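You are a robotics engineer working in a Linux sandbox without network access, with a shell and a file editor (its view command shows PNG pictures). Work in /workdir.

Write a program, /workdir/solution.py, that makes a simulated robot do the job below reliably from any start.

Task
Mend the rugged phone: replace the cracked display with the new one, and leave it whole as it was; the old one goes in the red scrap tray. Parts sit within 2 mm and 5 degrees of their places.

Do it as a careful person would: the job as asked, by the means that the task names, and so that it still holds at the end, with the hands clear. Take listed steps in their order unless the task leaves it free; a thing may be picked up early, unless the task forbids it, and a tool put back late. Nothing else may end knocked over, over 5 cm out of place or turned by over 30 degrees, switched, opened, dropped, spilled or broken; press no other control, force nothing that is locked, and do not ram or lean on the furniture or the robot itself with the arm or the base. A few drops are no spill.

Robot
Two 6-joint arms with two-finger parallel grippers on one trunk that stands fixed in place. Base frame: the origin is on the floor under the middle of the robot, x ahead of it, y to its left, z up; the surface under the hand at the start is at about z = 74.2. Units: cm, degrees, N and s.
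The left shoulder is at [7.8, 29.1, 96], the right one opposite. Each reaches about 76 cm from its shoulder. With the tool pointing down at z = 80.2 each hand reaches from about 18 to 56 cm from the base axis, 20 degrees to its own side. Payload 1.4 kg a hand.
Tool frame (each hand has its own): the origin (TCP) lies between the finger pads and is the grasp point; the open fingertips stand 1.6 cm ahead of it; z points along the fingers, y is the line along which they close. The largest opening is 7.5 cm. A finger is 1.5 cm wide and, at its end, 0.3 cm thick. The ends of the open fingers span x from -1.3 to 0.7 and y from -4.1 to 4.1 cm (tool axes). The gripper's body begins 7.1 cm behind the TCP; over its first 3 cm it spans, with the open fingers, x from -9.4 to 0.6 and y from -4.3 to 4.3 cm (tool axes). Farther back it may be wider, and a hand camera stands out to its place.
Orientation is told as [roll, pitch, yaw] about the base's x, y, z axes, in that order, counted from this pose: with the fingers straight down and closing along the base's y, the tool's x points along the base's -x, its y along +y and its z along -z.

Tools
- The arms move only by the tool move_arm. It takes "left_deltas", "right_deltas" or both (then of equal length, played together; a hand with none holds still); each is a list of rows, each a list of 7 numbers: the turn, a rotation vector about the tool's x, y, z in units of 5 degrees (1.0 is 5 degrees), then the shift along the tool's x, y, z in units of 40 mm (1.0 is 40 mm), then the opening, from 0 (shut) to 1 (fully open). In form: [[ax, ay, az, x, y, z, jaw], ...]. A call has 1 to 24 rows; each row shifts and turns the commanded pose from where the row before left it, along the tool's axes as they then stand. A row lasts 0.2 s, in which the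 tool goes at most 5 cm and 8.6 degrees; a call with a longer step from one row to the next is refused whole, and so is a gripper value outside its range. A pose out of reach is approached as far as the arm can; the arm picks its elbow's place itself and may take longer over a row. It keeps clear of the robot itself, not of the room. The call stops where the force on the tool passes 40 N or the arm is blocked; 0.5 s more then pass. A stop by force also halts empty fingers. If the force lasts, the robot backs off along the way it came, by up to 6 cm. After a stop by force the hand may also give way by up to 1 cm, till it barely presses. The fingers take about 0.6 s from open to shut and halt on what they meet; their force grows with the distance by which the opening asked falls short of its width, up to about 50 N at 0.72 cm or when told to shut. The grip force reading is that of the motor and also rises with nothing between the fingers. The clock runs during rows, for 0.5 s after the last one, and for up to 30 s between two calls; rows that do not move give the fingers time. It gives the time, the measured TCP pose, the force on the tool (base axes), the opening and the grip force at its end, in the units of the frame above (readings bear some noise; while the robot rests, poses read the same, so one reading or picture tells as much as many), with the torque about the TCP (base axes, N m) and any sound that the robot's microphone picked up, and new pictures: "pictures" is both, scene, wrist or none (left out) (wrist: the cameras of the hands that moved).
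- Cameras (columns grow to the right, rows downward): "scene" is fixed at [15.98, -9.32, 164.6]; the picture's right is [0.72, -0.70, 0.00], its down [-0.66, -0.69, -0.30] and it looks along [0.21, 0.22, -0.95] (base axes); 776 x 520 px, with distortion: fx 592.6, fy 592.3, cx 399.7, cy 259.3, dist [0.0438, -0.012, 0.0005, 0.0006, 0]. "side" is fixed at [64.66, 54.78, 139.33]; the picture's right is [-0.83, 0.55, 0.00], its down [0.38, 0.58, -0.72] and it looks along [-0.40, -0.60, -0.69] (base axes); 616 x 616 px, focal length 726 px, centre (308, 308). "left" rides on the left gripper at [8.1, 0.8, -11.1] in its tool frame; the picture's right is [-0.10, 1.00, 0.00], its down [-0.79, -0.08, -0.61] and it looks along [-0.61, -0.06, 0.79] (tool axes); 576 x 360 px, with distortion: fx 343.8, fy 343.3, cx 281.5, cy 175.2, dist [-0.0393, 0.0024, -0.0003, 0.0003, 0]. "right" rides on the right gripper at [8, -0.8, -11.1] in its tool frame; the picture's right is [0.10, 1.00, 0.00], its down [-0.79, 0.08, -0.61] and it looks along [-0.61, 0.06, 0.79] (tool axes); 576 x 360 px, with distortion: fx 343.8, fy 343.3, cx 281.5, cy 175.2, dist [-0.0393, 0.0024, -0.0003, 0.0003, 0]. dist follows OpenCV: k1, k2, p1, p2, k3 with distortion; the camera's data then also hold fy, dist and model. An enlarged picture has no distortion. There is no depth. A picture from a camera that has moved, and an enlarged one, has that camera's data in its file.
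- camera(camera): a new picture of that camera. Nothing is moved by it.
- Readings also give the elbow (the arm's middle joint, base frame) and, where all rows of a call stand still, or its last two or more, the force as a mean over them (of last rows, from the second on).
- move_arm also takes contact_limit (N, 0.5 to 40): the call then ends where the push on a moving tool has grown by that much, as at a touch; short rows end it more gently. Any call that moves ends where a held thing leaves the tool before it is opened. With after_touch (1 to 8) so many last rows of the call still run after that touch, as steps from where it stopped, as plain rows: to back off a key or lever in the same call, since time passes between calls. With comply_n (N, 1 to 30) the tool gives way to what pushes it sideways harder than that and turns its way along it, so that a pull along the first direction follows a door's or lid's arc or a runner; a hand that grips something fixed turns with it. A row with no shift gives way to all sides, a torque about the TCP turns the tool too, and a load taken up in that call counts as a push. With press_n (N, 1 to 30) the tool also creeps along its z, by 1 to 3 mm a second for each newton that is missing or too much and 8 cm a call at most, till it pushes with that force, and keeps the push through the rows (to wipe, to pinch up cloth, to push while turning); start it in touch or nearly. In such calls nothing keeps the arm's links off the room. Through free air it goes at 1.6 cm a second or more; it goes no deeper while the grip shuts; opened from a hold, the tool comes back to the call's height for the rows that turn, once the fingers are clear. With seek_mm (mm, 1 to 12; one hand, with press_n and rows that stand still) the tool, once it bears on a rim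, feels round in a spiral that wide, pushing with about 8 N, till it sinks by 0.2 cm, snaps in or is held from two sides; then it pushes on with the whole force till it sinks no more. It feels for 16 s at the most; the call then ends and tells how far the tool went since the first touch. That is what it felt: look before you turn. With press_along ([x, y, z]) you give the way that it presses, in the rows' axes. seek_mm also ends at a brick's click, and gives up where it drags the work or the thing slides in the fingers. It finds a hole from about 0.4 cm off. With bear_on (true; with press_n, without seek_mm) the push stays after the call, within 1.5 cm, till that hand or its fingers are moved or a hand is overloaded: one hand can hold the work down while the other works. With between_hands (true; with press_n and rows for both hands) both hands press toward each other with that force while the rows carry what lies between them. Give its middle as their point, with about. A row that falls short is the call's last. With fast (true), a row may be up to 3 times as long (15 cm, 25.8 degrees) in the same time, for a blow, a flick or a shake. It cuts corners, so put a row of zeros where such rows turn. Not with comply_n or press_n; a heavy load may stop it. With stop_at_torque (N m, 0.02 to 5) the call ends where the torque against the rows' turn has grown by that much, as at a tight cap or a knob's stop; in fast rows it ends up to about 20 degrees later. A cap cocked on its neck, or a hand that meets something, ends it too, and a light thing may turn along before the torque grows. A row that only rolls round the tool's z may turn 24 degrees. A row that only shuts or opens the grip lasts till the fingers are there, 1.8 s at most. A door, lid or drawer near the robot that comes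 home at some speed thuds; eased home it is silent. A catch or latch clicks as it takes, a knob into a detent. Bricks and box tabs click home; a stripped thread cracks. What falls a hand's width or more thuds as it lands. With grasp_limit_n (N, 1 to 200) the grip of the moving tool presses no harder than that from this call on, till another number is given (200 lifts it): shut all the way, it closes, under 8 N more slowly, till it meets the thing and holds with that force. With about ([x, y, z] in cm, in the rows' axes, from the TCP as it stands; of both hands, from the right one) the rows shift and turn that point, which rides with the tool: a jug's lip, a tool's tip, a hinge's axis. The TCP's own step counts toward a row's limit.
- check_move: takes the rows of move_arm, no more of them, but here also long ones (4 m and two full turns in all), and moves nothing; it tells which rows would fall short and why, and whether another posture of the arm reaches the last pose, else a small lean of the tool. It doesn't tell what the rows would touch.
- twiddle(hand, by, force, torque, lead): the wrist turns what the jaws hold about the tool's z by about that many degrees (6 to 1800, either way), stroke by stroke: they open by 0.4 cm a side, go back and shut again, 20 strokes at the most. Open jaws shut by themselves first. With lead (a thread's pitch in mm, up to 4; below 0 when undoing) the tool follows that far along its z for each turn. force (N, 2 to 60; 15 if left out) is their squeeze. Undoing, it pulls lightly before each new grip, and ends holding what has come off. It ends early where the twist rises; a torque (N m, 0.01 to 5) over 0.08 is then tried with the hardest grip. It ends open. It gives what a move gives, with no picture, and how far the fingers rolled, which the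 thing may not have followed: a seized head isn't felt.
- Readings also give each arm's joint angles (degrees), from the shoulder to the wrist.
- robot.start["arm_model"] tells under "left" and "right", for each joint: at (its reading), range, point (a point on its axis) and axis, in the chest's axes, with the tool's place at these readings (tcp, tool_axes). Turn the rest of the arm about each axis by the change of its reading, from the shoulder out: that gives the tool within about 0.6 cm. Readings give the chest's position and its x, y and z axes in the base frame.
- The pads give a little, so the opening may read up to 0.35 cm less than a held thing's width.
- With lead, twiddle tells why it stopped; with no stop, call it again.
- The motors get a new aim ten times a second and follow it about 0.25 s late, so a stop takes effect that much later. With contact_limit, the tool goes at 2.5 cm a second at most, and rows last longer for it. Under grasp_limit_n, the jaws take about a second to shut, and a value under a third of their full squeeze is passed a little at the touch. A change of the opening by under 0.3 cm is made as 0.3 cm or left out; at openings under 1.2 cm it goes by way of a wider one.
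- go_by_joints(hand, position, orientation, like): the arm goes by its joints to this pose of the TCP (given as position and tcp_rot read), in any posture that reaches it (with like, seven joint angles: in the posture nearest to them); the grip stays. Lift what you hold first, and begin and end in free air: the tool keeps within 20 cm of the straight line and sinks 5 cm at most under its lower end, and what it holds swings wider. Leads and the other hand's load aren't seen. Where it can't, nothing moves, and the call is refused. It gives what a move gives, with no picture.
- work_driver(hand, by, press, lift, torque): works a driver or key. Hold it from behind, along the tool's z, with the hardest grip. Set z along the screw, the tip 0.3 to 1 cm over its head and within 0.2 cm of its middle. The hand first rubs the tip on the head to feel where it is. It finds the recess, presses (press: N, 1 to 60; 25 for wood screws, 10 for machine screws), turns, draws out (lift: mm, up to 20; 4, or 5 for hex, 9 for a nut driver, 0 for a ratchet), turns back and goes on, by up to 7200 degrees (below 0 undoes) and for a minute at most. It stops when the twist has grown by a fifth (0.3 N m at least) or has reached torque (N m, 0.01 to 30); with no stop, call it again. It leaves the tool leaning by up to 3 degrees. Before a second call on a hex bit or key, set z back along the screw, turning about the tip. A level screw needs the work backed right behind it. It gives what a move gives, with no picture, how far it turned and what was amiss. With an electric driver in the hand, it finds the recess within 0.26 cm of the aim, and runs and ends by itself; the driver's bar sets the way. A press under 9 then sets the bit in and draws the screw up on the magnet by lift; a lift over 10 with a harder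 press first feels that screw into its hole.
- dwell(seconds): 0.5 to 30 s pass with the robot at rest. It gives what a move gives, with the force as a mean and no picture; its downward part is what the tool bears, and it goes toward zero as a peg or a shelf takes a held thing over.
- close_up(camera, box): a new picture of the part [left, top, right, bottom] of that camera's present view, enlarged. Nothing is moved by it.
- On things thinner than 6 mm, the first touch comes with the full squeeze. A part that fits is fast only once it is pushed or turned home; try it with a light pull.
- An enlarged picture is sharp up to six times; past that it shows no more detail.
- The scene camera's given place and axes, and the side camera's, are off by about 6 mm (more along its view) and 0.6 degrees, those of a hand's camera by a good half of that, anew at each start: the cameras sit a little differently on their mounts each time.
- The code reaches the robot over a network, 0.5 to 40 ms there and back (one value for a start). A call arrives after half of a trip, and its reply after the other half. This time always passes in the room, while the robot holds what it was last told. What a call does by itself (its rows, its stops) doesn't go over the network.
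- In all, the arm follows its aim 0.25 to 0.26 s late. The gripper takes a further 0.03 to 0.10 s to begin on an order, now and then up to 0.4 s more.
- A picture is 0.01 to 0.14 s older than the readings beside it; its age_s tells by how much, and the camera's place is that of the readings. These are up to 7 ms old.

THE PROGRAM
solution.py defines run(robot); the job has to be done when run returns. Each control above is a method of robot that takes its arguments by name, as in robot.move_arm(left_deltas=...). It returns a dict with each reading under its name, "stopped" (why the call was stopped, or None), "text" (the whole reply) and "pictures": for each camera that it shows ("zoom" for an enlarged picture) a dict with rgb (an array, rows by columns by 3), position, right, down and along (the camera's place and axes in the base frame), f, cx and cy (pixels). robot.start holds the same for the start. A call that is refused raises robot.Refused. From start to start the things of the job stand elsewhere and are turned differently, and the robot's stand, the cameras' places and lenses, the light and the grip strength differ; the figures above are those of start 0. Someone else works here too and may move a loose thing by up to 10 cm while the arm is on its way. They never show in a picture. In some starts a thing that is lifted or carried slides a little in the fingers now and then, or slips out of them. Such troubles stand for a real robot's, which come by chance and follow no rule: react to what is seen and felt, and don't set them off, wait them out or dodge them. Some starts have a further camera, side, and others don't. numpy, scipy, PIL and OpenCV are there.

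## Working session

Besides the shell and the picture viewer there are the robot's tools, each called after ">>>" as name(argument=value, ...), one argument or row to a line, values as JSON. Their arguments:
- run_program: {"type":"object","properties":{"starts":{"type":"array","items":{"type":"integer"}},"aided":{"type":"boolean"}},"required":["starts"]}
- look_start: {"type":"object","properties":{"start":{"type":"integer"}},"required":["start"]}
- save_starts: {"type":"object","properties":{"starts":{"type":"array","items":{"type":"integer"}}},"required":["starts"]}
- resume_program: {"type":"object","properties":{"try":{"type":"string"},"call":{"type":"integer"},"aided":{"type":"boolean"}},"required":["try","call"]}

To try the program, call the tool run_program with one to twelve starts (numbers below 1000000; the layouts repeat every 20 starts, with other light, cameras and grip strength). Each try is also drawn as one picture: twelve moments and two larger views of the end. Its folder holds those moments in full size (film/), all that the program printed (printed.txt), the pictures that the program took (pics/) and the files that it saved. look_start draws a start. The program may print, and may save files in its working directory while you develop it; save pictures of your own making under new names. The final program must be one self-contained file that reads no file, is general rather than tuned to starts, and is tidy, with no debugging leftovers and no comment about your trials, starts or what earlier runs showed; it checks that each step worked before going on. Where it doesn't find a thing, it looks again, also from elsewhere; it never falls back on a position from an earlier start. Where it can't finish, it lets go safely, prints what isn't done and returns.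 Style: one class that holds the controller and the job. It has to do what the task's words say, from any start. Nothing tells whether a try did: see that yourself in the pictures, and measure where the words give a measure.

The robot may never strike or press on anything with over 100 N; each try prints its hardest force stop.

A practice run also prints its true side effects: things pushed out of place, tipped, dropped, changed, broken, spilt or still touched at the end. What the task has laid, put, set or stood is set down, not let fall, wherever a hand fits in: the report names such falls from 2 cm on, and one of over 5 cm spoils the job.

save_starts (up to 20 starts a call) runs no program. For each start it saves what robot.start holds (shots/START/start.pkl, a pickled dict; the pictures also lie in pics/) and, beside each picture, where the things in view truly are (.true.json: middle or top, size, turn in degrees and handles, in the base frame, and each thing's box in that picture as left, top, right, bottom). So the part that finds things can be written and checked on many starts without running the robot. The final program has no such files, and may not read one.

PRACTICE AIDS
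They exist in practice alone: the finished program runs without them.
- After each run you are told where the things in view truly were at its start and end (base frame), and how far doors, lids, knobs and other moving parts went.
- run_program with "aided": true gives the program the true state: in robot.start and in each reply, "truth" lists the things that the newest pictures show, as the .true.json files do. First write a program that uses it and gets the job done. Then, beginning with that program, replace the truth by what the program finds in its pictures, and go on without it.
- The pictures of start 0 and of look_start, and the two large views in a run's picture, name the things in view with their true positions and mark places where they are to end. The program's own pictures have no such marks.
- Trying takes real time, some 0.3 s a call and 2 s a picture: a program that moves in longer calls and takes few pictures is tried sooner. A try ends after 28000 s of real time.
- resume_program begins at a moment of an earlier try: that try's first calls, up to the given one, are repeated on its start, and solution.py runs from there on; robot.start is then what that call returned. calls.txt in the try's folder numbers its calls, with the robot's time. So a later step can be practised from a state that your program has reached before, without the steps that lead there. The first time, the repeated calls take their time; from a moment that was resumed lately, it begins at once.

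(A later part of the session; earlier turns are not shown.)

```bash
cd /workdir; sed -n 1,330p dev/p1.py
```

```text
"""Replace the cracked display of a rugged phone.

The left hand takes the phone apart and builds it up again. The right hand holds the phone down
while the snap fits are pulled off, and lays the old display in the scrap tray. Every grasp and
every fit is steered by matching the parts' edges in the hand camera's pictures.
Units are cm, degrees and N. A pose is a 4 x 4 matrix.
"""
import itertools
import re

import cv2
import numpy as np
from scipy.ndimage import maximum_filter1d
from scipy.optimize import differential_evolution, linprog
from scipy.spatial import ConvexHull
from scipy.spatial.transform import Rotation


# ---------------------------------------------------------------- geometry

DOWN = np.diag([-1., 1., -1.])      # the tool's axes with the fingers straight down


def pose(place=(0, 0, 0), axes=None):
    T = np.eye(4)
    T[:3, 3] = place
    if axes is not None:
        T[:3, :3] = axes
    return T


def turn(x=0., y=0., z=0.):
    return Rotation.from_euler('xyz', [x, y, z], degrees=True).as_matrix()


def rise(height):
    return pose([0, 0, height])


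def inv(T):
    return pose(-T[:3, :3].T @ T[:3, 3], T[:3, :3].T)


def apply(T, points):
    return np.asarray(points) @ T[:3, :3].T + T[:3, 3]


def twist(v):
    return pose(v[:3], Rotation.from_rotvec(v[3:], degrees=True).as_matrix())


def gap(A, B):
    """The shift and the rotation vector that lead from pose B to pose A."""
    turned = Rotation.from_matrix(A[:3, :3] @ B[:3, :3].T).as_rotvec(degrees=True)
    return np.r_[A[:3, 3] - B[:3, 3], turned]


def stepped(T, v):
    return pose(T[:3, 3] + v[:3], twist(v)[:3, :3] @ T[:3, :3])


def between(A, B, step, angle):
    """Evenly spaced poses from just after A up to B."""
    v = gap(B, A)
    count = max(1, int(np.ceil(max(np.linalg.norm(v[:3]) / step, np.linalg.norm(v[3:]) / angle))))
    return [stepped(A, v * (i + 1) / count) for i in range(count)]


def heading(T):
    return np.degrees(np.arctan2(-T[0, 1], T[1, 1]))


def flat(x, y, z, yaw):
    return pose([x, y, z], turn(z=yaw))


def corners(x, y, z):
    return np.array(list(itertools.product(x, y, z)), float)


def sphere(count):
    """Directions spread evenly over a sphere, and the six along the axes."""
    z, angle = np.linspace(-1, 1, count), np.arange(count) * np.pi * (3 - 5 ** .5)
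    radius = np.sqrt(1 - z ** 2)
    return np.r_[np.c_[radius * np.cos(angle), radius * np.sin(angle), z], np.eye(3), -np.eye(3)]


DIRECTIONS = sphere(1500).astype(np.float32)


def extents(T, pieces):
    """Where each convex piece begins and ends along each of the directions."""
    along = [apply(T, piece).astype(np.float32) @ DIRECTIONS.T for piece in pieces]
    return np.array([(a.min(0), a.max(0)) for a in along])


def clearance(these, those):
    """The narrowest gap between two sets of pieces, given by their extents."""
    return (those[:, None, 0] - these[None, :, 1]).max(2).min()


# ---------------------------------------------------------------- the arms

JOINTS = [0, 1, 3, 4, 5, 6]                         # the six joints among the seven readings
STIFFNESS = np.array([80., 80, 80, 10, 10, 10])     # N m per radian
BACKLASH = np.array([.1, 0, 0, .07, .09, .12])      # degrees by which a link trails its motor
FRICTION = [[.46, 1.3, .85, .66, .66, .6],          # degrees by which a joint trails, going up
            [.46, 1.9, 1.1, .68, .72, .62]]         # and going down


def arm_model(start, hand):
    model = start['arm_model'][hand]
    chest = pose(start['chest position'], np.array(start['chest axes']).T)
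    axis = np.array(model['axis'])[JOINTS] @ chest[:3, :3].T
    tool = pose(model['tcp'], Rotation.from_matrix(np.array(model['tool_axes']).T).as_matrix())
    return dict(at=np.array(model['at'])[JOINTS], range=np.array(model['range'])[JOINTS],
                point=apply(chest, np.array(model['point'])[JOINTS]),
                axis=axis / np.linalg.norm(axis, axis=1)[:, None], tool=chest @ tool)


def chain(arm, q):
    """The tool's pose, and a point on each joint's axis and its direction."""
    turns = Rotation.from_rotvec(arm['axis'] * (q - arm['at'])[:, None], degrees=True).as_matrix()
    T, points, axes = np.eye(4), [], []
    for point, axis, R in zip(arm['point'], arm['axis'], turns):
        points.append(apply(T, point))
        axes.append(T[:3, :3] @ axis)
        T = T @ pose(point - R @ point, R)
    return T @ arm['tool'], np.array(points), np.array(axes)


def forward(arm, q):
    return chain(arm, q)[0]


def jacobian(arm, q):
    T, points, axes = chain(arm, q)
    return np.vstack([np.radians(np.cross(axes, T[:3, 3] - points)).T, axes.T])


def inverse(arm, T, q):
    """Joint angles near q that give the pose T, or None."""
    q = np.array(q, float)
    for _ in range(25):
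        error = gap(T, forward(arm, q))
        if np.abs(error).max() < 1e-3:
            return q
        J = jacobian(arm, q)
        step = np.linalg.solve(J.T @ J + 1e-5 * np.eye(6), J.T @ error)
        q += step * min(1, 25 / np.abs(step).max())
        q[2] = max(q[2], 15)
    return None


def posture(arm, T):
    """The elbow-up joint angles that give the pose T, or None if a joint would be near its end."""
    wrist = apply(T, [-4.4, 0, -16.6]) - arm['point'][0]
    swing = -np.degrees(np.arctan2(wrist[1], wrist[0]))
    q = inverse(arm, T, [swing, 40, 85, 45, 90, 0])
    if q is None:
        return None
    q[5] = (q[5] + 180) % 360 - 180
    inside = (q > arm['range'][:, 0] + 5) & (q < arm['range'][:, 1] - 5)
    return q if inside.all() and q[2] > 35 else None


def pushing(arm, q, force):
    """The commanded pose that makes the soft joints, standing at q, push with this force."""
    torque = np.degrees(jacobian(arm, q)[:3].T @ force) / 100
    return forward(arm, q + np.degrees(torque / STIFFNESS))


# ---------------------------------------------------------------- what the things look like

# Colour, and how much darker and brighter than that it may appear next to its neighbours.
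MATERIALS = dict(
    mat=((118, 138, 120), .7, 1.05), blue=((38, 61, 102), .65, 1.2), yellow=((148, 151, 44), .55, 1.1),
    orange=((203, 97, 28), .4, 1.1), grey=((88, 90, 88), .55, 1.4), black=((22, 22, 22), .5, 1.5),
    glass=((16, 16, 16), .4, 14), metal=((130, 132, 130), .45, 1.8), deck=((95, 96, 94), .8, 1.3),
    cell=((52, 52, 52), .8, 1.15), board=((30, 88, 48), .7, 1.2), red=((150, 52, 48), .5, 1.3),
    finger=((42, 42, 42), .6, 1.2), shade=((118, 138, 120), .35, 1.2), worktop=((125, 130, 131), .7, 1.1))
NAMES = list(MATERIALS)
MAT, SHADE, WORKTOP, METAL, BLACK, GLASS, FINGER = map(
    NAMES.index, ('mat', 'shade', 'worktop', 'metal', 'black', 'glass', 'finger'))


def tones(rgb):
    """Brightness, red against green and yellow against blue, on a log scale."""
    r, g, b = np.moveaxis(np.log(np.asarray(rgb, np.float32) + 14), -1, 0)
    return np.stack([(r + g + b) / 5, r - g, (r + g) / 2 - b], -1)


TONE = tones([colour for colour, _, _ in MATERIALS.values()])
BRIGHTNESS = tones([[np.multiply(colour, k) for k in span] for colour, *span in MATERIALS.values()])[..., 0]


def block(material, x, y, z, radius=0., edges=True, step=.22):
    """An upright block with rounded corners: its bounding planes and points along its edges."""
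    middle = np.array([np.mean(x), np.mean(y), np.mean(z)])
    core = np.array([np.ptp(x), np.ptp(y), np.ptp(z)]) / 2 - [radius, radius, 0]
    around = np.arange(16) * np.pi / 8
    normals = np.r_[np.c_[np.cos(around), np.sin(around), 0 * around], [[0, 0, 1], [0, 0, -1]]]
    offsets = normals @ middle + np.abs(normals) @ core + radius * (normals[:, 2] == 0)
    points, tangents = [], []
    for k in range(4 if edges else 0):
        out = turn(z=90 * k)[:, 0].round()
        along = np.array([-out[1], out[0], 0])
        depth, half = abs(out @ core), abs(along @ core)
        count = int(2 * half / step)
        rim = [(out * (depth + radius) + along * half * (2 * (i + .5) / count - 1), out) for i in range(count)]
        count = int(np.ceil(2.4 * radius / step))
        for angle in (np.arange(count) + .5) / max(count, 1) * np.pi / 2:
            normal = out * np.cos(angle) + along * np.sin(angle)
            rim.append((out * depth + along * half + normal * radius, normal))
        for (point, normal), level in itertools.product(rim, (core[2], -core[2])[:1 + (core[2] > .03)]):
            points.append(middle + point + [0, 0, level])
            tangents.append([-normal[1], normal[0], 0])
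    return dict(material=NAMES.index(material), normals=normals, offsets=offsets, corners=corners(x, y, z),
                points=np.reshape(points, (-1, 3)), tangents=np.reshape(tangents, (-1, 3)))


def lump(material, points):
    """A convex body that hides what lies behind it."""
    planes = np.resize(np.unique(ConvexHull(points).equations.round(5), axis=0), (18, 4))
    return dict(material=NAMES.index(material), normals=planes[:, :3], offsets=-planes[:, 3], corners=points,
                points=np.zeros((0, 3)), tangents=np.zeros((0, 3)))


def span(half):
    return -half, half


def fixture_shape():
    shape = [block('blue', span(9.18), span(4.535), (0, .83), .79),
             block('black', span(5.2), span(1.9), (.83, 1.4), edges=False),
             lump('yellow', [[x, y, z] for x, y in ((7.5, -1.1), (7.5, 1.1), (8.9, 0)) for z in (.7, .85)])]
    for a, b in itertools.product((1, -1), repeat=2):
        shape += [block('black', (a * 5.75, a * 7.73), (b * 2.955, b * 3.38), (.83, 1.81)),
                  block('black', (a * 7.29, a * 7.73), (b * 1.18, b * 3.38), (.83, 1.81)),
                  block('metal', (a * 8.29, a * 8.89), (b * 3.645, b * 4.245), (.88, .92), .3, step=.15)]
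    return shape


def body_shape():
    shape = [block('black', span(7.2), span(2.845), (1.39, 2.42), .5),
             block('deck', span(7.2), span(2.845), (2.42, 2.43), .5),
             block('cell', (-4.5, 1.38), span(2.), (2.43, 2.44), .3),
             block('board', (2.08, 4.59), span(2.), (2.43, 2.44), .2),
             block('orange', (5.21, 5.62), span(1.72), (2.43, 2.44))]
    for a in (1, -1):
        shape += [block('black', (a * 5.69, a * 6.555), span(2.4), (2.43, 2.55)),
                  block('black', span(4.98), (a * 2.52, a * 2.665), (2.43, 2.56))]
        shape += [block('metal', (a * 5.85, a * 6.15), (b * 1.45, b * 1.75), (2.55, 2.86), .15, edges=False)
                  for b in (1, -1)]
    return shape


def display_shape(dark=0):
    """Its polished sides may mirror something dark, up to so far from its middle."""
    shape = [block('metal', span(5.19), span(2.475), (0, .45), .3, edges=False),
             block('glass', span(5.19), span(2.48), (.45, .47), .3),
             block('orange', (5, 5.65), span(1.72), (0, .08)),
             block('metal', (-5.65, -5), span(1.72), (0, .08))]
    return shape + [block('glass', span(dark), span(2.48), (0, .45), .1, edges=dark > 5)] * bool(dark)


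def bracket_shape(mirrored, holes):
    """Its polished sides mirror what lies beside it."""
    shape = [block('metal', span(.517), span(2.185), (0 if mirrored == 'metal' else .37, .39), step=.15),
             block('metal', span(.515), span(2.18), (0, .37), edges=False),
             block(mirrored, span(.517), span(1.72 if mirrored == 'orange' else 2.185), (0, .37), edges=False)]
    return shape + [block(holes, span(.205), (b * 1.385, b * 1.795), (.39, .4), .205, step=.12) for b in (1, -1)]


def bezel_shape():
    shape = []
    for a in (1, -1):
        shape += [block('yellow', span(6.7), (a * 2.29, a * 3.005), (.66, .68)),
                  block('yellow', span(6.7), (a * 2.72, a * 3.005), (0, .66)),
                  block('yellow', (a * 4.98, a * 6.7), span(2.5), (.66, .68)),
                  block('yellow', (a * 6.2, a * 7.2), span(3.005), (0, .68), .5),
                  block('black', (a * 5.36, a * 5.52), span(.8), (.68, .7), edges=False)]
    return shape


def bumper_shape(material, end):
    return [block(material, span(.835), span(3.275), (.98, 1.33), .18),
            block(material, (end * .6, end * .86), span(3.065), (0, .98))] + [
        block(material, (-end * .85, end * .86), (b * 3.065, b * 3.305), (0, .98)) for b in (1, -1)]


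def fallen_shape(material, end):
    """A bumper that has fallen over on its end wall."""
    return [block(material, (end * .315, end * .665), span(3.275), (.02, 1.7)),
            block(material, (-end * .665, end * .315), span(3.065), (0, .26))] + [
        block(material, (-end * .665, end * .315), (b * 3.065, b * 3.305), (0, 1.71)) for b in (1, -1)]


def tray_shape():
    shape = [block('red', span(8.), span(5.5), (0, .4), .9)]
    for a in (1, -1):
        shape += [block('red', span(7.4), (a * 5.2, a * 5.5), (.4, 2.4)),
                  block('red', (a * 7.7, a * 8.), span(4.9), (.4, 2.4))]
    return shape


def rest_shape():
    return [block('black', span(3.4), span(2.), (0, 1.1), edges=False)]


def worktop_shape():
    """The bare bench on either side of the mat."""
    return [block('worktop', span(40), (side * 30, side * 70), (-2, -1), edges=False) for side in (1, -1)]


def hand_pieces(hand, opening, margin=0.):
    """The corners of the convex pieces of a hand: fingers from the tips up, body, wrist and camera."""
    levels = [(1.6 + margin, -.45, .3), (.2, -1.75, .65), (-2, -3.7, 1.6), (-5.2, -6.2, 2.6), (-6.2, -9.4, 3.5),
              (-7.3, -9.4, 3.5)]
    pieces = [np.array([[x, side * y, z] for z, back, thick in pair for x in (back - margin, .65 + margin)
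                        for y in (opening / 2 - margin, opening / 2 + thick + margin)])
              for pair in zip(levels, levels[1:]) for side in (1, -1)]
    side = 1 if hand == 'left' else -1
    camera = pose([8.1, .8 * side, -11.1], turn(y=-37.6))
    return pieces + [corners((-9.4 - margin, .65 + margin), span(4.3 + margin), (-10.1, -7.1 + margin)),
                     corners((-7.4, -1.4), span(3), (-22, -10)),
                     apply(camera, corners(span(1.3), span(1.3), (-2.6, -.4)))]


def hand_shape(hand, opening, margin):
```

```bash
cd /workdir; sed -n 330,645p dev/p1.py
```

```text
def hand_shape(hand, opening, margin):
    return [lump('finger', piece) for piece in hand_pieces(hand, opening, margin)]


def finger_outline(opening):
    """Points along the fingers' outline as the hand camera sees it, and their tangents."""
    lines = [((-1.711, .006, .2), (-.504, .016, 1.618), 8), ((-.504, .016, 1.618), (.6, .016, 1.608), 8),
             ((.62, .14, 1.6), (.62, .22, 1.6), 4), ((.65, .271, 1.55), (.65, .55, 0), 12)]
    points, tangents = [], []
    for side, (a, b, count) in itertools.product((1, -1), lines):
        a, b = (np.add(end, [0, opening / 2, 0]) * [1, side, 1] for end in (a, b))
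        points += list(np.linspace(a + .12 * (b - a), b - .12 * (b - a), count))
        tangents += [(a - b) * side] * count
    return np.array(points), np.array(tangents)


# ---------------------------------------------------------------- matching edges in a picture

def make_view(picture):
    """A picture without distortion, with its camera's data."""
    rgb, f = picture['rgb'], picture['f']
    centre = np.array([picture['cx'], picture['cy']]) - .5
    if 'dist' in picture:
        lens = [np.array([[f, 0, centre[0]], [0, fy, centre[1]], [0, 0, 1]]) for fy in (picture['fy'], f)]
        rgb = cv2.undistort(rgb, lens[0], np.array(picture['dist']), None, lens[1])
    axes = Rotation.from_matrix(np.c_[picture['right'], picture['down'], picture['along']]).as_matrix()
    return dict(rgb=rgb.astype(np.float32), f=f, centre=centre, size=np.array(rgb.shape[1::-1]),
                pose=pose(picture['position'], axes))


def pixels(view, points):
    return points[..., :2] / np.maximum(points[..., 2:], 1e-3) * view['f'] + view['centre']


def read_at(image, uv):
    uv = uv.astype(np.float32)
    return cv2.remap(image, uv[..., 0], uv[..., 1], cv2.INTER_LINEAR, borderMode=cv2.BORDER_REPLICATE)


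def placed(scene, name):
    """The pose of a node of a scene in the frame of the scene's root."""
    return placed(scene, scene[name]['on']) @ scene[name]['pose'] if name in scene else np.eye(4)


def cast(view, scene, uv):
    """The depth and the material of what each pixel shows; the mat where it shows nothing else."""
    depth, material = np.full(len(uv), 1e3), np.zeros(len(uv), int)
    for name in [name for name, node in scene.items() if node.get('shape')]:
        T = placed(scene, name)
        outline = pixels(view, apply(T, np.concatenate([solid['corners'] for solid in scene[name]['shape']])))
        near = np.flatnonzero(((uv > outline.min(0)) & (uv < outline.max(0))).all(1))
        rays = np.c_[(uv[near] - view['centre']) / view['f'], np.ones(len(near))].astype(np.float32)
        for solid in scene[name]['shape'] if len(near) else ():
            normals = solid['normals'] @ T[:3, :3].T
            slope = normals.astype(np.float32) @ rays.T + 1e-9
            reach = (solid['offsets'] + normals @ T[:3, 3]).astype(np.float32)[:, None] / slope
            enter, leave = np.where(slope < 0, reach, -1e3).max(0), np.where(slope > 0, reach, 1e3).min(0)
            hit = (0 < enter) & (enter < leave) & (enter < depth[near] - 1e-3)
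            depth[near[hit]], material[near[hit]] = enter[hit], solid['material']
    return depth, material


def project_edges(view, T, points, tangents):
    uv = pixels(view, apply(T, points))
    along = pixels(view, apply(T, points + .01 * tangents)) - uv
    along /= np.linalg.norm(along, axis=1)[:, None] + 1e-9
    return dict(points=points, at=apply(T, points), uv=uv, normal=np.c_[-along[:, 1], along[:, 0]],
                lengthwise=np.abs(tangents[:, 0]) > np.abs(tangents[:, 1]))


def chosen(samples, keep):
    return {key: value[keep] for key, value in samples.items()}


def visible_edges(view, scene, names, beyond=-5):
    """The points on these things' edges that show as a border between two materials,
    in the picture or so many pixels beyond it."""
    found = []
    for name in names:
        points, tangents = (np.concatenate([solid[key] for solid in scene[name]['shape']])
                            for key in ('points', 'tangents'))
        found.append(dict(project_edges(view, placed(scene, name), points, tangents),
                          name=np.full(len(points), name)))
    S = {key: np.concatenate([part[key] for part in found]) for key in found[0]}
    S = chosen(S, (S['at'][:, 2] > 1) & (S['uv'] > -beyond).all(1) & (S['uv'] < view['size'] + beyond).all(1))
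    beside = S['uv'] + np.array([-3.5, -1, 1, 3.5])[:, None, None] * S['normal']
    depth, material = (a.reshape(4, -1) for a in cast(view, scene, beside.reshape(-1, 2)))
    S['a'], S['b'] = material[1], material[2]
    behind = (depth - S['at'][:, 2]) / (.08 + 4 * S['at'][:, 2] / view['f'])
    in_front = (np.abs(behind[1:3]) < 1).any(0) & (behind > -3).all(0)
    border = (material[0] == S['a']) & (S['a'] != S['b']) & (S['b'] == material[3])
    faint = np.isin(material, (BLACK, GLASS)).all(0) | np.isin(material, (METAL, WORKTOP)).all(0)
    return chosen(S, in_front & border & ~faint & (material != FINGER).all(0))


def by_tint(S):
    """The samples between metal and mat, which differ in tint but not reliably in brightness."""
    return ((np.minimum(S['a'], S['b']) == MAT) & (np.maximum(S['a'], S['b']) == METAL))[:, None, None]


def likeness(S, change):
    """How much each change of tone looks like the border between its sample's two materials."""
    a, b = S['a'][:, None], S['b'][:, None]
    change = np.where(by_tint(S), change * [0, 2, 1], change)
    expected = np.broadcast_to(TONE[b] - TONE[a], change.shape).copy()
    size = np.clip(np.linalg.norm(expected, axis=-1), .25, .6)
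    expected[..., 0] = np.clip(change[..., 0], BRIGHTNESS[b, 0] - BRIGHTNESS[a, 1], BRIGHTNESS[b, 1] - BRIGHTNESS[a, 0])
    along = (change * expected).sum(-1) / (np.linalg.norm(expected, axis=-1) + 1e-3)
    cosine = along / (np.linalg.norm(change, axis=-1) + .01)
    return np.sqrt(np.clip(along / size, 0, 1.3)) * np.clip(cosine, 0, 1) ** 3


def find_edges(view, S, reach):
    """Search across each sample for its border; gives where it is and how good it looks."""
    if not len(S['uv']):
        return S['uv'], np.zeros(0)
    steps = np.arange(-reach - 4, reach + 4.01, .5)
    line = S['uv'][:, None] + steps[:, None] * S['normal'][:, None]
    profile = sum(read_at(view['rgb'], line + k * S['normal'][:, None, ::-1] * [1, -1]) for k in (-1.5, 0, 1.5)) / 3
    tone = tones(profile)
    score = likeness(S, tone[:, 12:-4] - tone[:, 4:-12])
    best = (score * (1 - .35 * (steps[8:-8] / reach) ** 2)).argmax(1)
    rows = np.arange(len(best))
    quality = score[rows, best]
    profile = np.where(by_tint(S), 100 * tone * [0, 1, 0], profile)
    for _ in range(2):
        window = profile[rows[:, None], best[:, None] + np.arange(2, 15)]
        before, after = window[:, :2].mean(1, keepdims=True), window[:, -2:].mean(1, keepdims=True)
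        share = ((window - before) * (after - before)).sum(2) / (((after - before) ** 2).sum(2) + 1e-3)
        offset = steps[best + 8] + (.5 - np.clip(share[:, 1:-1], -.2, 1.2)).sum(1) / 2
        best = np.clip(np.round((offset + reach) * 2).astype(int), 0, score.shape[1] - 1)
    return S['uv'] + offset[:, None] * S['normal'], quality


def find_shifts(view, S, axes, reach, scale=3):
    """The few shifts along the first two of these axes, up to reach, under which the samples match best.
    Lengthwise and crosswise edges count alike, however many there are of each."""
    if not len(S['uv']):
        return []
    small = cv2.resize(view['rgb'], None, fx=1 / scale, fy=1 / scale, interpolation=cv2.INTER_AREA)
    small = cv2.GaussianBlur(tones(small), (0, 0), .7)
    step = max(scale * np.median(S['at'][:, 2]) / view['f'], reach / 30)
    grid = np.arange(-(reach // step), reach // step + 1) * step
    shifts = np.stack(np.meshgrid(grid, grid), -1).reshape(-1, 2) @ axes[:, :2].T
    groups = [np.flatnonzero(S['lengthwise'] == kind) for kind in (False, True)]
    S = chosen(S, np.concatenate([rows[::len(rows) // 80 + 1] for rows in groups]))
    uv = pixels(view, S['at'][:, None] + shifts)
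    sides = [read_at(small, (uv + k * S['normal'][:, None] + .5) / scale - .5) for k in (-4, 4)]
    inside = ((uv > 0) & (uv < view['size'])).all(-1)
    score = np.where(inside, likeness(S, sides[1] - sides[0]), .2).mean(0)
    distance = np.linalg.norm(shifts, axis=1)
    score *= 1 - .15 * (distance / reach) ** 2
    best = []
    for _ in range(3):
        best.append(shifts[score.argmax()])
        score[np.linalg.norm(shifts - best[-1], axis=1) < 4 * step] = 0
    return best


def adjust(view, scene, priors, S, seen, quality, tolerance):
    """Move the scene's free nodes so that the samples fall on the borders seen; gives the misses."""
    def carried_by(name, node):
        return name == node or name in scene and carried_by(scene[name]['on'], node)

    groups = {name: S['name'] == name for name in set(S['name'])}
    for _ in range(5):
        points = np.zeros_like(S['points'])
        for name, rows in groups.items():
            points[rows] = apply(placed(scene, name), S['points'][rows])
        miss = ((pixels(view, points) - seen) * S['normal']).sum(1)
        depth = points[:, 2:]
        slope = np.c_[S['normal'], -(S['normal'] * points[:, :2] / depth).sum(1)] * view['f'] / depth
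        columns, drift = [], []
        for node, (start, spread) in priors.items():
            T = placed(scene, node)
            rows = np.isin(S['name'], [name for name in groups if carried_by(name, node)])
            lever = np.radians(np.cross(points - T[:3, 3], slope))
            columns.append(np.c_[slope @ T[:3, :3], lever @ T[:3, :3]] * rows[:, None])
            drift.append(gap(inv(start) @ scene[node]['pose'], np.eye(4)))
        J = np.hstack(columns)
        firmness = 1 / np.concatenate([spread for _, spread in priors.values()]) ** 2
        weight = (quality > .4) * quality / (1 + (miss / tolerance) ** 2) ** 2 / (1.5 * tolerance) ** 2
        step = -np.linalg.solve(J.T @ (J * weight[:, None]) + np.diag(firmness),
                                J.T @ (weight * miss) + firmness * np.concatenate(drift))
        for node, v in zip(priors, step.reshape(-1, 6)):
            scene[node]['pose'] = scene[node]['pose'] @ twist(v)
    return miss


def track(view, scene, names, spreads, search=0):
    """Fit the nodes named in spreads, each within its six spreads, to the edges of the named things, which
    may be as far off as search. Gives the share of the edges that match, lengthwise and crosswise alike."""
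    def restore(poses):
        for node in priors:
            scene[node]['pose'] = poses[node]

    def fit(start, shift, reaches):
        restore(start)
        if shift is not None:
            S = visible_edges(view, scene, names, 40 * search)
            adjust(view, scene, priors, S, pixels(view, S['at'] + shift), np.ones(len(S['uv'])), 8.)
        for reach in reaches:
            S = visible_edges(view, scene, names)
            seen, quality = find_edges(view, S, reach)
            miss = adjust(view, scene, priors, S, seen, quality, max(1., reach / 3))
        good = (quality > .4) & (np.abs(miss) < 1.3)
        overall = good.sum() / max(len(good), 30)
        shares = [(good[kind].sum() + 6 * overall) / (kind.sum() + 6) for kind in (S['lengthwise'], ~S['lengthwise'])]
        return np.mean(shares), {node: scene[node]['pose'] for node in priors}

    def shifts(poses, reach):
        restore(poses)
        S = visible_edges(view, scene, names, 40 * search)
        planes = [np.eye(3)] * (reach > 2) + [placed(scene, names[0])[:3, :3]]
        return [(poses, shift, (12, 7, 4, 3)) for axes in planes for shift in find_shifts(view, S, axes, reach)]

    def beginnings():
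        if search:
            yield from shifts(first, search)
        else:
            yield from ((first, None, reaches) for reaches in ((6, 4, 3), (12, 7, 4, 3)))
        yield from shifts(best[1], max(search, .6))

    priors = {node: (scene[node]['pose'], np.array(spread, float)) for node, spread in spreads.items()}
    first = {node: scene[node]['pose'] for node in priors}
    best = (0, first)
    for beginning in beginnings():
        best = max(best, fit(*beginning), key=lambda result: result[0])
        if best[0] > .88:
            break
    restore(best[1])
    return best[0]


# ---------------------------------------------------------------- the bench from above

BENCH = 74.2                # the height of the mat
CELL = .2
GRID = np.stack(np.meshgrid(np.arange(12, 68, CELL), np.arange(-44, 62, CELL), indexing='ij'), -1)


def grown(mask, by):
    return cv2.dilate(mask.astype(np.uint8), np.ones((2 * round(by / CELL) + 1,) * 2)) > 0


def overhead(view, scene, height):
    """The tones of a picture on a level plane of the bench, relative to the mat's, and the materials
    that the scene would show there. What is out of the picture counts as hidden by a finger."""
    uv = pixels(view, apply(placed(scene, 'bench'), np.dstack([GRID, np.full(GRID.shape[:2], height)])))
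    inside = ((uv > 3) & (uv < view['size'] - 4)).all(-1)
    known = np.full(inside.shape, FINGER)
    known[inside] = cast(view, scene, uv[inside])[1]
    known[grown(known == FINGER, .6)] = FINGER
    rgb = read_at(cv2.GaussianBlur(view['rgb'], (0, 0), .8), uv)
    tint = tones(rgb)[..., 1:]
    greenish = (known == MAT) & (np.linalg.norm(tint - TONE[MAT, 1:], axis=-1) < .2) & (rgb[..., 1] > 50)
    if greenish.sum() < 1000:
        return tones(rgb), np.full(inside.shape, FINGER)
    mat = greenish & (tint[..., 0] <= np.percentile(tint[greenish, 0], 20))
    for _ in range(3):
        mat = greenish & (np.linalg.norm(tint - np.median(tint[mat], axis=0), axis=-1) < .07)
    return tones(rgb * np.array(MATERIALS['mat'][0]) / np.median(rgb[mat], axis=0)), known


def resemblance(tone, material):
    """How much each tone looks like a material, from 0 to 1."""
    tint = TONE[material, 1:]
    off_tint = np.linalg.norm(tone[..., 1:] - tint, axis=-1) / (.07 + .3 * max(0, np.linalg.norm(tint) - .2))
    off_light = (tone[..., 0] - np.clip(tone[..., 0], *BRIGHTNESS[material])) / .2
    return np.exp(-(off_tint ** 2 + off_light ** 2) / 2)


def from_above(things, radius):
    """The materials that these things show from above, ringed by mat; -1 elsewhere."""
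    steps = np.arange(-round(radius / CELL), round(radius / CELL) + 1)
    uv = np.stack(np.meshgrid(steps, -steps, indexing='ij'), -1).reshape(-1, 2)
    scene = dict(things, bench=dict(on='camera', pose=pose([0, 0, 200], np.diag([1., -1, -1]))))
    depth, material = (a.reshape(len(steps), -1) for a in cast(dict(f=200 / CELL, centre=0), scene, uv))
    away = cv2.distanceTransform((depth >= 1e3).astype(np.uint8), cv2.DIST_L2, 3) * CELL
    return np.where((away == 0) | (away > .5) & (away < 1.5), material, -1).astype(np.float32)


def best_places(template, tone, known):
    """The few places and headings, best first, at which the bench looks like the template
    rather than like what is known to be there, and like what is known all around."""
    expected = np.max([grown(known == m, .2) * resemblance(tone, {MAT: SHADE, GLASS: BLACK}.get(m, m))
                       for m in np.unique(known)] + [(known == WORKTOP) * resemblance(tone, SHADE)], axis=0)
    materials = [m for m in np.unique(template).astype(int) if m >= 0 and (template == m).sum() > 20]
    looks = {m: expected if m == MAT else resemblance(tone, m) * (1 - .8 * expected) for m in materials}
    looks = {m: np.where(known == FINGER, .3, look).astype(np.float32) for m, look in looks.items()}
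    weight = {m: np.sqrt((template == m).sum()) for m in materials if m != MAT}
    middle, yaws, scores = (len(template) - 1) / 2, np.arange(-90, 90, 7.5), []
    for yaw in yaws:
        turned = cv2.warpAffine(template, cv2.getRotationMatrix2D((middle, middle), yaw, 1), template.shape,
                                flags=cv2.INTER_NEAREST, borderValue=-1)
        mean = {m: cv2.filter2D(looks[m], -1, (turned == m) / np.float32((turned == m).sum()),
                                borderType=cv2.BORDER_CONSTANT) for m in materials}
        scores.append(mean[MAT] ** 2 * sum(mean[m] * weight[m] for m in weight) / sum(weight.values()))
    best, score = np.argmax(scores, 0), np.max(scores, 0)
    found = []
    while score.max() > .12 and len(found) < 4:
        cell = np.unravel_index(score.argmax(), score.shape)
        found.append((*GRID[cell], yaws[best[cell]]))
        score[np.linalg.norm(GRID - GRID[cell], axis=-1) < 1 + middle * CELL / 4] = 0
    return found


def hole_pairs(tone, known):
    """The places and headings of the best pairs of dark spots that lie as far apart as a bracket's holes,
    which are all that tells it from the grey worktop."""
    ring = cv2.circle(np.zeros((5, 5), np.uint8), (2, 2), 2, 1)
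    darker = (cv2.erode(tone[..., 0], ring) - tone[..., 0]) * grown(known == WORKTOP, 3)
    found = (darker > .05) & (darker == cv2.dilate(darker, np.ones((5, 5)))) & np.isin(known, (MAT, WORKTOP))
    spots = GRID[found][np.argsort(-darker[found])]
    return [(*(a + b) / 2, np.degrees(np.arctan2(*(a - b)[::-1])) % 180 - 90)
            for i, a in enumerate(spots) for b in spots[:i] if abs(np.linalg.norm(a - b) - 3.18) < .4][:2]
```

```bash
cd /workdir; sed -n 1,440p dev/p2.py
```

```text
# ---------------------------------------------------------------- the parts and how they are handled

CLOSE_VIEW, LONG_VIEW = [130, 0, 430, 190], [85, 0, 475, 244]       # boxes in a hand camera's picture

# size                  half length, half width and height
# seat                  its pose in the phone
# opening, tips, along  the fingers open so wide and take it with their tips so high, so far from its middle
# pull_at, drag_at      where else along it they may take or touch it
# entry, lead           how high above its seat it first meets the phone, and how far beyond the seat to aim
# play                  the x, y, z and heading within which it sits
# perch                 how far beside its seat it can be rested, and at what height
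# view, mark            the box in which the hand camera sees it, and the place along it that shows best
# looks, aloft, seated  its shapes, and which of them it has over and on the phone
# sway                  how far off it may lie on the phone
# fallen, righting      its shape when it has fallen over, and the leans with which it is then taken and set down
BUMPER = dict(size=(.86, 3.3, 1.35), opening=7.5, tips=.45, along=0, pull_at=(0,), view=CLOSE_VIEW,
              entry=1., play=(.25, .2, .3, 3))
BEZEL = dict(size=(7.2, 3., .7), opening=7.3, tips=.12, along=-4, pull_at=(6, -6), drag_at=-6, view=LONG_VIEW,
             entry=.5, lead=0, play=(.2, .14, .35, 1.2))
BRACKET = dict(size=(.52, 2.2, .4), opening=5.7, tips=.16, view=CLOSE_VIEW, entry=.3, play=(.17, .12, .21, 2.5),
               lead=.04, perch=(.43, .33), aloft=1, sway=(.2, .1, .2, .3, .3, 1),
               looks=[bracket_shape('mat', 'mat'), bracket_shape('metal', 'cell'), bracket_shape('orange', 'cell')])
DISPLAY = dict(size=(5.65, 2.5, .5), opening=6.3, tips=.28, along=-3, view=LONG_VIEW, entry=.12,
               play=(.062, .07, .065, .8), lead=.06, perch=(.4, .13), mark=-4.5, aloft=1, seated=1,
               sway=(.1, .1, .005, .05, .05, 1), seat=pose([-.01, 0, 2.43]),
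               looks=[display_shape(), display_shape(4.95), display_shape(5.195)])

# In the order in which they come off.
PARTS = {
    'grey bumper': dict(BUMPER, seat=pose([-6.65, 0, 2.25]), looks=[bumper_shape('grey', -1)],
                        fallen=fallen_shape('grey', -1), righting=(35, -30)),
    'orange bumper': dict(BUMPER, seat=pose([6.65, 0, 2.25]), looks=[bumper_shape('orange', 1)],
                          fallen=fallen_shape('orange', 1), righting=(-30, 35)),
    'bezel': dict(BEZEL, looks=[bezel_shape()], seat=pose([-.02, 0, 2.41])),
    'near bracket': dict(BRACKET, seat=pose([-6.01, 0, 2.53]), along=-.3, seated=1),
    'far bracket': dict(BRACKET, seat=pose([5.97, 0, 2.53]), along=.25, seated=2),
    'cracked display': dict(DISPLAY, tips=.25),
    'new display': DISPLAY}
BRACKETS = ('far bracket', 'near bracket')
SNAP_FITS = ('bezel', 'orange bumper', 'grey bumper')
THINGS = dict(PARTS, fixture=dict(looks=[fixture_shape()], size=(9.2, 4.55, 1.8)),
              body=dict(looks=[body_shape()], size=(7.2, 2.85, 2.9)),
              tray=dict(looks=[tray_shape()], size=(8, 5.5, 2.4)),
              rest=dict(looks=[rest_shape()], size=(3.4, 2, 1.1)),
              worktop=dict(looks=[worktop_shape()], size=(0, 0, 0)),
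              reserve=dict(looks=[[]], size=(7.6, 5, .01)))      # mat that is kept free for the bezel

HOME = dict(left=pose([27, 42, 94], DOWN), right=pose([27, -36, 94], DOWN))
EASY_REACH = (45, 18)               # where a stray part is drawn toward
NO_BIAS = (np.zeros(3), np.eye(3))
SNAP_FORCE, WEIGHT = 7., 2.         # the pull that a snap fit withstands, and the phone's weight
MOST_GIVE, MOST_PUSH = 7.8, 13.     # how far a pushing arm's aim may lie from its tool; what the glass bears
HOLD_CHOICES = [(-3.5, 3.5), (.3, 1.1), (10, 120), (25, 70)]        # the holding hand's x and y, bearing and tilt

# In the phone's frame: the bench, and the leaflet that leans back behind the phone.
SURROUNDINGS = [corners(span(40), span(60), (-1, 0)),
                np.r_[corners((11, 40), span(60), [0]), corners((19, 40), span(60), [26])]]
ROBOT_BASE = [corners((0, 17), span(45), (76, 86.5))]

# Tolerances of a pose: x, y, z and the turns about them.
FINE, ROUGH, STILL = np.array([.05, .05, .2, .7, .7, .4]), np.array([.12, .12, .2, 1, 1, 1]), np.full(6, 1e-4)


def grasp_pose(name, lean, along=None):
    """The tool's pose in a part's frame, leaning forward by lean, with the fingers at its two sides."""
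    axes = turn(y=-lean) @ DOWN
    tip = np.array([.05 + .01 * lean, 0, 1.6])
    height = PARTS[name]['tips'] + ((np.array([-.5, .62]) - tip[0]) * np.sin(np.radians(lean))).max()
    return pose([PARTS[name]['along'] if along is None else along, 0, height] - axes @ tip, axes)


def mark_of(name):
    """The place on a part that the hand camera tells best."""
    return pose([PARTS[name].get('mark', 0), 0, 0])


def holding_way(body, x, y, bearing, tilt, spin):
    """The poses by which the shut right hand comes in from aside and touches the glass at x, y."""
    touch = body @ pose([x, y, 2.95], turn(z=bearing) @ turn(y=-tilt) @ turn(z=spin) @ DOWN) @ rise(-1.6)
    return [rise(2.2) @ touch @ rise(-9), rise(2.2) @ touch, touch]


def downward(T):
    """The way in which a slanted hand pushes on the phone: down, and a little along its fingers."""
    return np.r_[.2 * T[:2, 2] / np.linalg.norm(T[:2, 2]), -1]


def holding_force(pull_at, hold_at):
    """The push that keeps the phone from tipping about its other end when a snap fit is pulled off."""
    end = THINGS['body']['size'][0]
    return (SNAP_FORCE * (end + abs(pull_at)) - WEIGHT * end) / (end + hold_at * np.sign(pull_at))


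def width_of(name):
    return 2 * PARTS[name]['size'][1]


def pieces_of(name):
    return [solid['corners'] for solid in THINGS[name]['looks'][0]]


def box_of(name):
    length, width, height = THINGS[name]['size']
    return [corners(span(length), span(width), (0, height))]


def underside(pieces, step=.6):
    """Points all over the lower faces of these upright pieces."""
    def spaced(values):
        return np.linspace(values.min(), values.max(), int(np.ptp(values) / step) + 2)

    return np.concatenate([corners(spaced(piece[:, 0]), spaced(piece[:, 1]), [piece[:, 2].min()]) for piece in pieces])


class Mender:
    """The controller of both arms, what is known of the bench, and the job. Whatever goes wrong
    raises a RuntimeError, after which the hands are brought to safety and the step is tried again."""

    def __init__(self, robot):
        self.robot = robot
        self.reply = robot.start
        self.arm = {hand: arm_model(robot.start, hand) for hand in HOME}
        self.aim = {hand: self.reading(hand) for hand in HOME}
        self.jaw = {hand: 1. for hand in HOME}
        self.friction = {hand: np.array(FRICTION) for hand in HOME}         # learned from each small move
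        self.play = {hand: np.zeros(6) for hand in HOME}                    # how far the links trail their motors
        self.bias = {hand: NO_BIAS for hand in HOME}                        # true against read pose
        self.in_camera = {}                                                 # each tool, seen from its camera
        self.things = {}                                                    # name: what it is on, pose, shape
        self.free = np.zeros(GRID.shape[:2], bool)                          # where bare mat was seen
        self.spot = {}                                                      # where each part last lay on the bench
        self.snapped = set(SNAP_FITS)
        self.astray = set()                                                 # parts that fell or were moved
        self.way_out = []                                                   # of the hand that holds the phone down
        self.part = None                                                    # the one that is being worked on
        self.felt = False                                                   # whether the held part's height was felt
        self.attempt = 0                                                    # troubles so far in this step
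        self.misfits = 0                                                    # times that this part did not sit

    # ------------------------------------------------------------ readings and what is where

    def reading(self, hand):
        return pose(self.reply[hand + '_position'], turn(*self.reply[hand + '_tcp_rot']) @ DOWN)

    def opening(self, hand):
        return self.reply[hand + '_gripper_width']

    def joints(self, hand):
        """The joint readings, refined by the finer reading of the tool's place."""
        q = np.array(self.reply[hand + '_joint angles'])[JOINTS]
        weight = np.array([6., 6, 6, 1, 1, 1])
        rows = np.r_[jacobian(self.arm[hand], q) * weight[:, None], np.eye(6)]
        error = np.r_[gap(self.reading(hand), forward(self.arm[hand], q)) * weight, np.zeros(6)]
        return q + np.linalg.lstsq(rows, error, rcond=None)[0]

    def reckoned(self, hand):
        """The tool's pose by the readings, less the play in the gears."""
        return stepped(self.reading(hand), -jacobian(self.arm[hand], self.joints(hand)) @ self.play[hand])

    def tool(self, hand):
        """Where the tool truly is."""
        shift, twist_axes = self.bias[hand]
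        return pose(shift) @ self.reckoned(hand) @ pose(axes=twist_axes)

    def as_read(self, hand, T):
        """What the readings will say when the tool truly is at T."""
        shift, twist_axes = self.bias[hand]
        return pose(-shift) @ T @ pose(axes=twist_axes.T)

    def where(self, name):
        if name in self.things:
            return self.where(self.things[name]['on']) @ self.things[name]['pose']
        return np.eye(4) if name == 'bench' else self.tool(name)

    def put(self, name, on, T):
        """Note that a thing now is at T, on the bench, on another thing or in a hand."""
        shape = THINGS[name]['looks'][THINGS[name].get('seated', 0) if on == 'body' else 0]
        self.things[name] = dict(on=on, pose=inv(self.where(on)) @ T, shape=shape)

    def on(self, base):
        return [name for name, thing in self.things.items() if thing['on'] == base]

    def has_fallen(self, name):
        return self.things[name]['shape'] is THINGS[name].get('fallen')

    def seat(self, name):
        return self.where('body') @ PARTS[name]['seat']

    def off_seat(self, name):
        return gap(inv(self.seat(name) @ mark_of(name)) @ self.where(name) @ mark_of(name), np.eye(4))

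    def ground(self, points, margin, pieces=box_of, but=None):
        """The height of whatever lies under each point, or within the margin of it."""
        top = np.full(points.shape[:-1], BENCH)
        for name in set(self.things) - {but, *self.on('left'), *self.on('right')}:
            T = self.where(name)
            level = inv(flat(*T[:2, 3], 0, heading(T)))
            plan = apply(level, points)[..., :2]
            for piece in pieces(name):
                piece = apply(level @ T, piece)
                inside = ((plan > piece[:, :2].min(0) - margin) & (plan < piece[:, :2].max(0) + margin)).all(-1)
                top[inside] = np.maximum(top[inside], piece[:, 2].max())
        return top

    def lowered(self, name, T):
        """The pose T, raised or lowered until the part just touches what lies under it."""
        points = apply(T, underside(pieces_of(name), .25))
        return rise((self.ground(points, -.1, pieces_of, name) - points[:, 2]).max()) @ T

    def resting(self, name):
        """The ways in which a stray part might lie where it is: as low as it can, level, or leaning to a side."""
        T = level = flat(*self.where(name)[:3, 3], heading(self.where(name)))
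        points = underside(pieces_of(name), .25)
        if self.ground(apply(level, points), 1.5, but=name).max() == BENCH:
            return [self.lowered(name, level)]
        for _ in range(4):
            at = apply(T, points)
            plan = np.c_[apply(inv(level), at)[:, :2], np.ones(len(at))]
            least = self.ground(at, -.1, pieces_of, name) - points[:, 2]
            lowest = linprog([0, 0, 1], -plan, -least, bounds=[span(1), span(1), span(1e3)])
            pitch, roll, _ = np.degrees(np.arctan(lowest.x))
            T = level @ pose(axes=turn(roll, -pitch))
        return [self.lowered(name, T) for T in [T] + [level @ pose(axes=turn(roll)) for roll in (0, -28, 28)]]

    # ------------------------------------------------------------ moving

    def rows(self, hand, way):
        rows = []
        for before, T in zip([self.aim[hand]] + way, way):
            v, axes = gap(T, before), before[:3, :3]
            rows.append([*map(float, axes.T @ v[3:] / 5), *map(float, axes.T @ v[:3] / 4), self.jaw[hand]])
        return rows

    def command(self, hand, goals, **options):
        """Send the arm's aim along these poses."""
        way = [T for before, goal in zip([self.aim[hand]] + goals, goals) for T in between(before, goal, 4.8, 8.3)]
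        for first in range(0, len(way), 24):
            stretch = way[first:first + 24]
            self.heed(hand, stretch[-1], self.robot.move_arm(**{hand + '_deltas': self.rows(hand, stretch)}, **options))
            self.verify(hand)

    def heed(self, hand, aim, reply):
        """Take in what a move gave."""
        before = self.joints(hand)
        self.aim[hand], self.reply = aim, reply
        self.play[hand] = np.clip(self.play[hand] + self.joints(hand) - before, -BACKLASH, BACKLASH)
        for sound in re.findall('pop|snap', reply['text'].partition('heard:')[2]):
            self.hear(sound)

    def hear(self, sound):
        """The part that is being worked on is the first to pop off and the last to snap in:
        the others may spring loose with it, and the bezel then takes again under it."""
        others = [name for name in SNAP_FITS if name in self.on('body') and name != self.part]
        if sound == 'pop':
            self.snapped -= set([name for name in [self.part] + others if name in self.snapped][:1])
        elif 'bezel' in others and 'bezel' not in self.snapped:
            self.snapped.add('bezel')
        elif self.part in SNAP_FITS:
            self.snapped.add(self.part)

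    def verify(self, hand):
        if self.reply['stopped'] or 'out of reach' in self.reply['text']:
            trouble = self.reply['stopped'] or f'a pose was out of reach of the {hand} arm'
            for each in HOME:
                self.aim[each] = self.reading(each)
                self.set_aim(each, self.aim[each])
            raise RuntimeError(trouble)
        for name in self.on(hand):
            if self.opening(hand) < width_of(name) - .5:
                raise RuntimeError(f'the {name} slipped out of the fingers')

    def set_aim(self, hand, T):
        """Set the aim outright: rows only add to it, so that it drifts, and a stop leaves it unknown."""
        angles = Rotation.from_matrix(T[:3, :3] @ DOWN).as_euler('xyz', degrees=True)
        try:
            reply = self.robot.go_by_joints(hand=hand, position=T[:3, 3].tolist(), orientation=angles.tolist(),
                                            like=self.reply[hand + '_joint angles'])
        except self.robot.Refused:
            rows = self.rows(hand, between(self.aim[hand], T, 4.8, 8.3) + [T])
            reply = self.robot.move_arm(**{hand + '_deltas': rows})
        self.heed(hand, T, reply)

    def leading(self, hand, q, direction):
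        """The aim that makes the joints come to q in these directions, or rest there.
        The shoulder's friction grows with the arm's reach."""
        arm = self.arm[hand]
        reach = np.linalg.norm(forward(arm, q)[:2, 3] - arm['point'][0, :2])
        up, down = self.friction[hand] * [1, (reach + 20) / 56, 1, 1, 1, 1]
        return forward(arm, q + np.where(direction > 0, up, np.where(direction < 0, -down, (up - down) / 2)))

    def glide(self, hand, *goals, step=2.):
        """Move in straight lines through these true poses."""
        arm, q = self.arm[hand], self.joints(hand)
        T, way = forward(arm, q), []
        for goal in goals:
            for T in between(T, self.as_read(hand, goal), step, min(3 * step, 7.5)):
                before, q = q, inverse(arm, T, q)
                if q is None or q[2] < 20:
                    raise RuntimeError(f'the {hand} arm cannot reach that far')
                way.append(self.leading(hand, q, (q - before) * (np.abs(q - before) > .03)))
        self.command(hand, way + way[-1:])

    def lift(self, hand, height, step=.6):
        self.glide(hand, rise(height) @ self.tool(hand), step=step)

    def travel(self, hand, goal):
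        """Go to a true pose by a low way on which the fingers and their load clear everything."""
        points, step, room = np.concatenate(hand_pieces(hand, self.opening(hand))[:4]), 3., 1.8
        for name in self.on(hand):
            points, step, room = np.r_[points, apply(self.things[name]['pose'], underside(box_of(name)))], 1.5, 1.
        start = self.tool(hand)
        way = [start] + between(start, goal, step, 2 * step)
        swept = np.array([apply(T, points) for T in way])
        heights = np.array([T[2, 3] for T in way])
        needed = heights + (self.ground(swept, step / 2 + .6) + room - swept[..., 2]).max(1)
        way = [rise(max(0, up)) @ T for up, T in zip(maximum_filter1d(needed, 3) - heights, way)]
        if way[0][2, 3] > start[2, 3] + .3:
            self.glide(hand, way[0], step=1.)
        self.glide(hand, *way[1:], step=1.2 * step)
        if way[-1][2, 3] > goal[2, 3] + .3:
            self.glide(hand, goal, step=1.)
        self.set_aim(hand, self.aim[hand])

    def go_home(self, hand):
        if hand == 'right':
            self.bias[hand] = NO_BIAS
        if np.linalg.norm(gap(HOME[hand], self.tool(hand))[:3]) > 5:
            self.travel(hand, HOME[hand])

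    def slant(self, hand):
        """How the tool moves when the shoulder alone lifts it by 1 cm."""
        column = jacobian(self.arm[hand], self.joints(hand))[:, 1]
        return column / column[2]

    def gauge(self, hand, tolerance):
        """The matrix that weighs a pose's error by these six tolerances. What is off sideways
        counts as it would be once the shoulder had put the height right."""
        matrix = np.eye(6)
        matrix[:, 2] = -self.slant(hand)
        matrix[2, 2] = 1
        return matrix / np.array(tolerance)[:, None]

    def within(self, hand, goal, tolerance):
        return np.abs(self.gauge(hand, tolerance) @ gap(goal, self.tool(hand))).max() < 1

    def nudge(self, hand, goal, tolerance):
        """One small move toward a true pose, by those joints that do more good than their jitter does harm."""
        q, gauge = self.joints(hand), self.gauge(hand, tolerance)
        J = jacobian(self.arm[hand], q)
        effect, error = gauge @ J, gauge @ gap(goal, self.tool(hand))
        jitter = np.c_[np.linalg.solve(J, .04 * np.eye(6)), .09 * np.eye(6)]
        options = []
        for moved in list(itertools.product((False, True), repeat=6))[1:]:
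            change, moved = np.zeros(6), np.array(moved)
            change[moved] = np.linalg.lstsq(effect[:, moved], error, rcond=None)[0]
            cost = ((error - effect @ change) ** 2).sum() + ((effect[:, moved] @ jitter[moved]) ** 2).sum()
            options.append((cost, change))
        change = min(options, key=lambda option: option[0])[1]
        change = .85 * change + (BACKLASH * np.sign(change) - self.play[hand]) * (change != 0)
        self.set_aim(hand, self.leading(hand, q + change, change))
        self.verify(hand)
        made = (self.joints(hand) - q) * np.sign(change)
        short = np.where(made < .4 * np.abs(change), .3, np.clip(np.abs(change) - made, -.4, .3))
        known = self.friction[hand]
        known[(change < 0).astype(int), range(6)] += .2 * short * (change != 0)
        known[:] = np.clip(known, np.multiply(FRICTION, .6), np.multiply(FRICTION, 1.6))

    def settle(self, hand, goal, tolerance, tries=12):
        """Nudge the tool until it is within these six tolerances of a true pose."""
        for _ in range(tries):
            if self.within(hand, goal, tolerance):
                return
            self.nudge(hand, goal, tolerance)

    def lower(self, hand, height):
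        """Sink to this height by the shoulder alone, so that the jitter of the other joints plays no part."""
        q = self.joints(hand)
        change = np.zeros(6)
        change[1] = (height - self.tool(hand)[2, 3]) / jacobian(self.arm[hand], q)[2, 1]
        count = int(abs(change[1]) / .3) + 1
        self.command(hand, [self.leading(hand, q + change * (i + 1) / count, change) for i in range(count)])

    def relax(self, hand):
        self.command(hand, [self.leading(hand, self.joints(hand), np.zeros(6))])

    def grip(self, hand, opening, force=25):
        if force > 25 or abs(opening / 7.5 - self.jaw[hand]) > .01:
            self.jaw[hand] = opening / 7.5
            self.command(hand, [self.aim[hand]] * 3, grasp_limit_n=force)

    # ------------------------------------------------------------ planning

    def posture(self, hand, T):
        return posture(self.arm[hand], self.as_read(hand, T))

    def bend(self, hand, T):
        """The elbow's bend with the tool at T; 0 if that is out of reach, if the robot's base would be
        in the way of the hand camera or of its view, or if the hand would come near the leaflet."""
        (x, _, z), q = apply(T, [8.1, 0, -11.1]) - self.bias[hand][0], self.posture(hand, T)
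        body = apply(T, corners([-9.4], span(4.3), [-7.1])) - self.where('fixture')[:3, 3]
        ahead = (body[:, 0] - .36 * body[:, 2]).max()
        return 0 if q is None or x < 20.5 and z < 86.5 or x < 17.8 and z < 95 or ahead > 12.5 else q[2]

    def can_go(self, **ways):
        """Whether the arms can follow these aims."""
        rows = {hand + '_deltas': self.rows(hand, way) for hand, way in ways.items()}
        return 'would fall short' not in self.robot.check_move(**rows)['text']

    def can_reach(self, hand, T):
        """Whether the tool can come down on this true pose, with a little to spare."""
        return self.can_go(**{hand: [self.as_read(hand, pose(shift) @ T) for shift in ([0, 0, 4], [-.3, 0, -.7])]})

    def finger_room(self, name, T):
        """How far the ends of the fingers at T stay above whatever lies beside a part."""
        ends = [hand_pieces('left', opening)[:2] for opening in (width_of(name) + .6, width_of(name) + .1)]
        points = apply(T, np.reshape(ends, (-1, 3)))
        return (points[:, 2] - self.ground(points, 0, pieces_of, name)).min()

    def grasps(self, hand, name, *places, along=None):
        """Grasps with their merits: leaning little, but with the elbow well bent at all these places of the part."""
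        pitch = -np.degrees(np.arcsin(places[0][2, 0]))
        options = []
        for lean in range(-25, 31, 5):
            grasp = grasp_pose(name, lean + pitch, along)
            bend = min(self.bend(hand, T @ grasp) for T in places)
            options.append((grasp, max(min(bend, 58) - max(.3 * lean, -lean), 0)))
        return options

    def best_grasp(self, hand, name, *places, along=None):
        return max(self.grasps(hand, name, *places, along=along), key=lambda option: option[1])

    def rooms(self, name, near, margin):
        """Poses on the mat with bare mat around them for a part and the fingers. The nearest come first,
        unless they lie beside the phone or on the displays' ways, where a part that slips would fall on them.
        Then come turned poses, in which the hand fits in nearer the robot, and last where the part lay before."""
        def share_of(mask):
            return cv2.filter2D(mask.astype(float), -1, footprint / footprint.sum())[::3, ::3]
```

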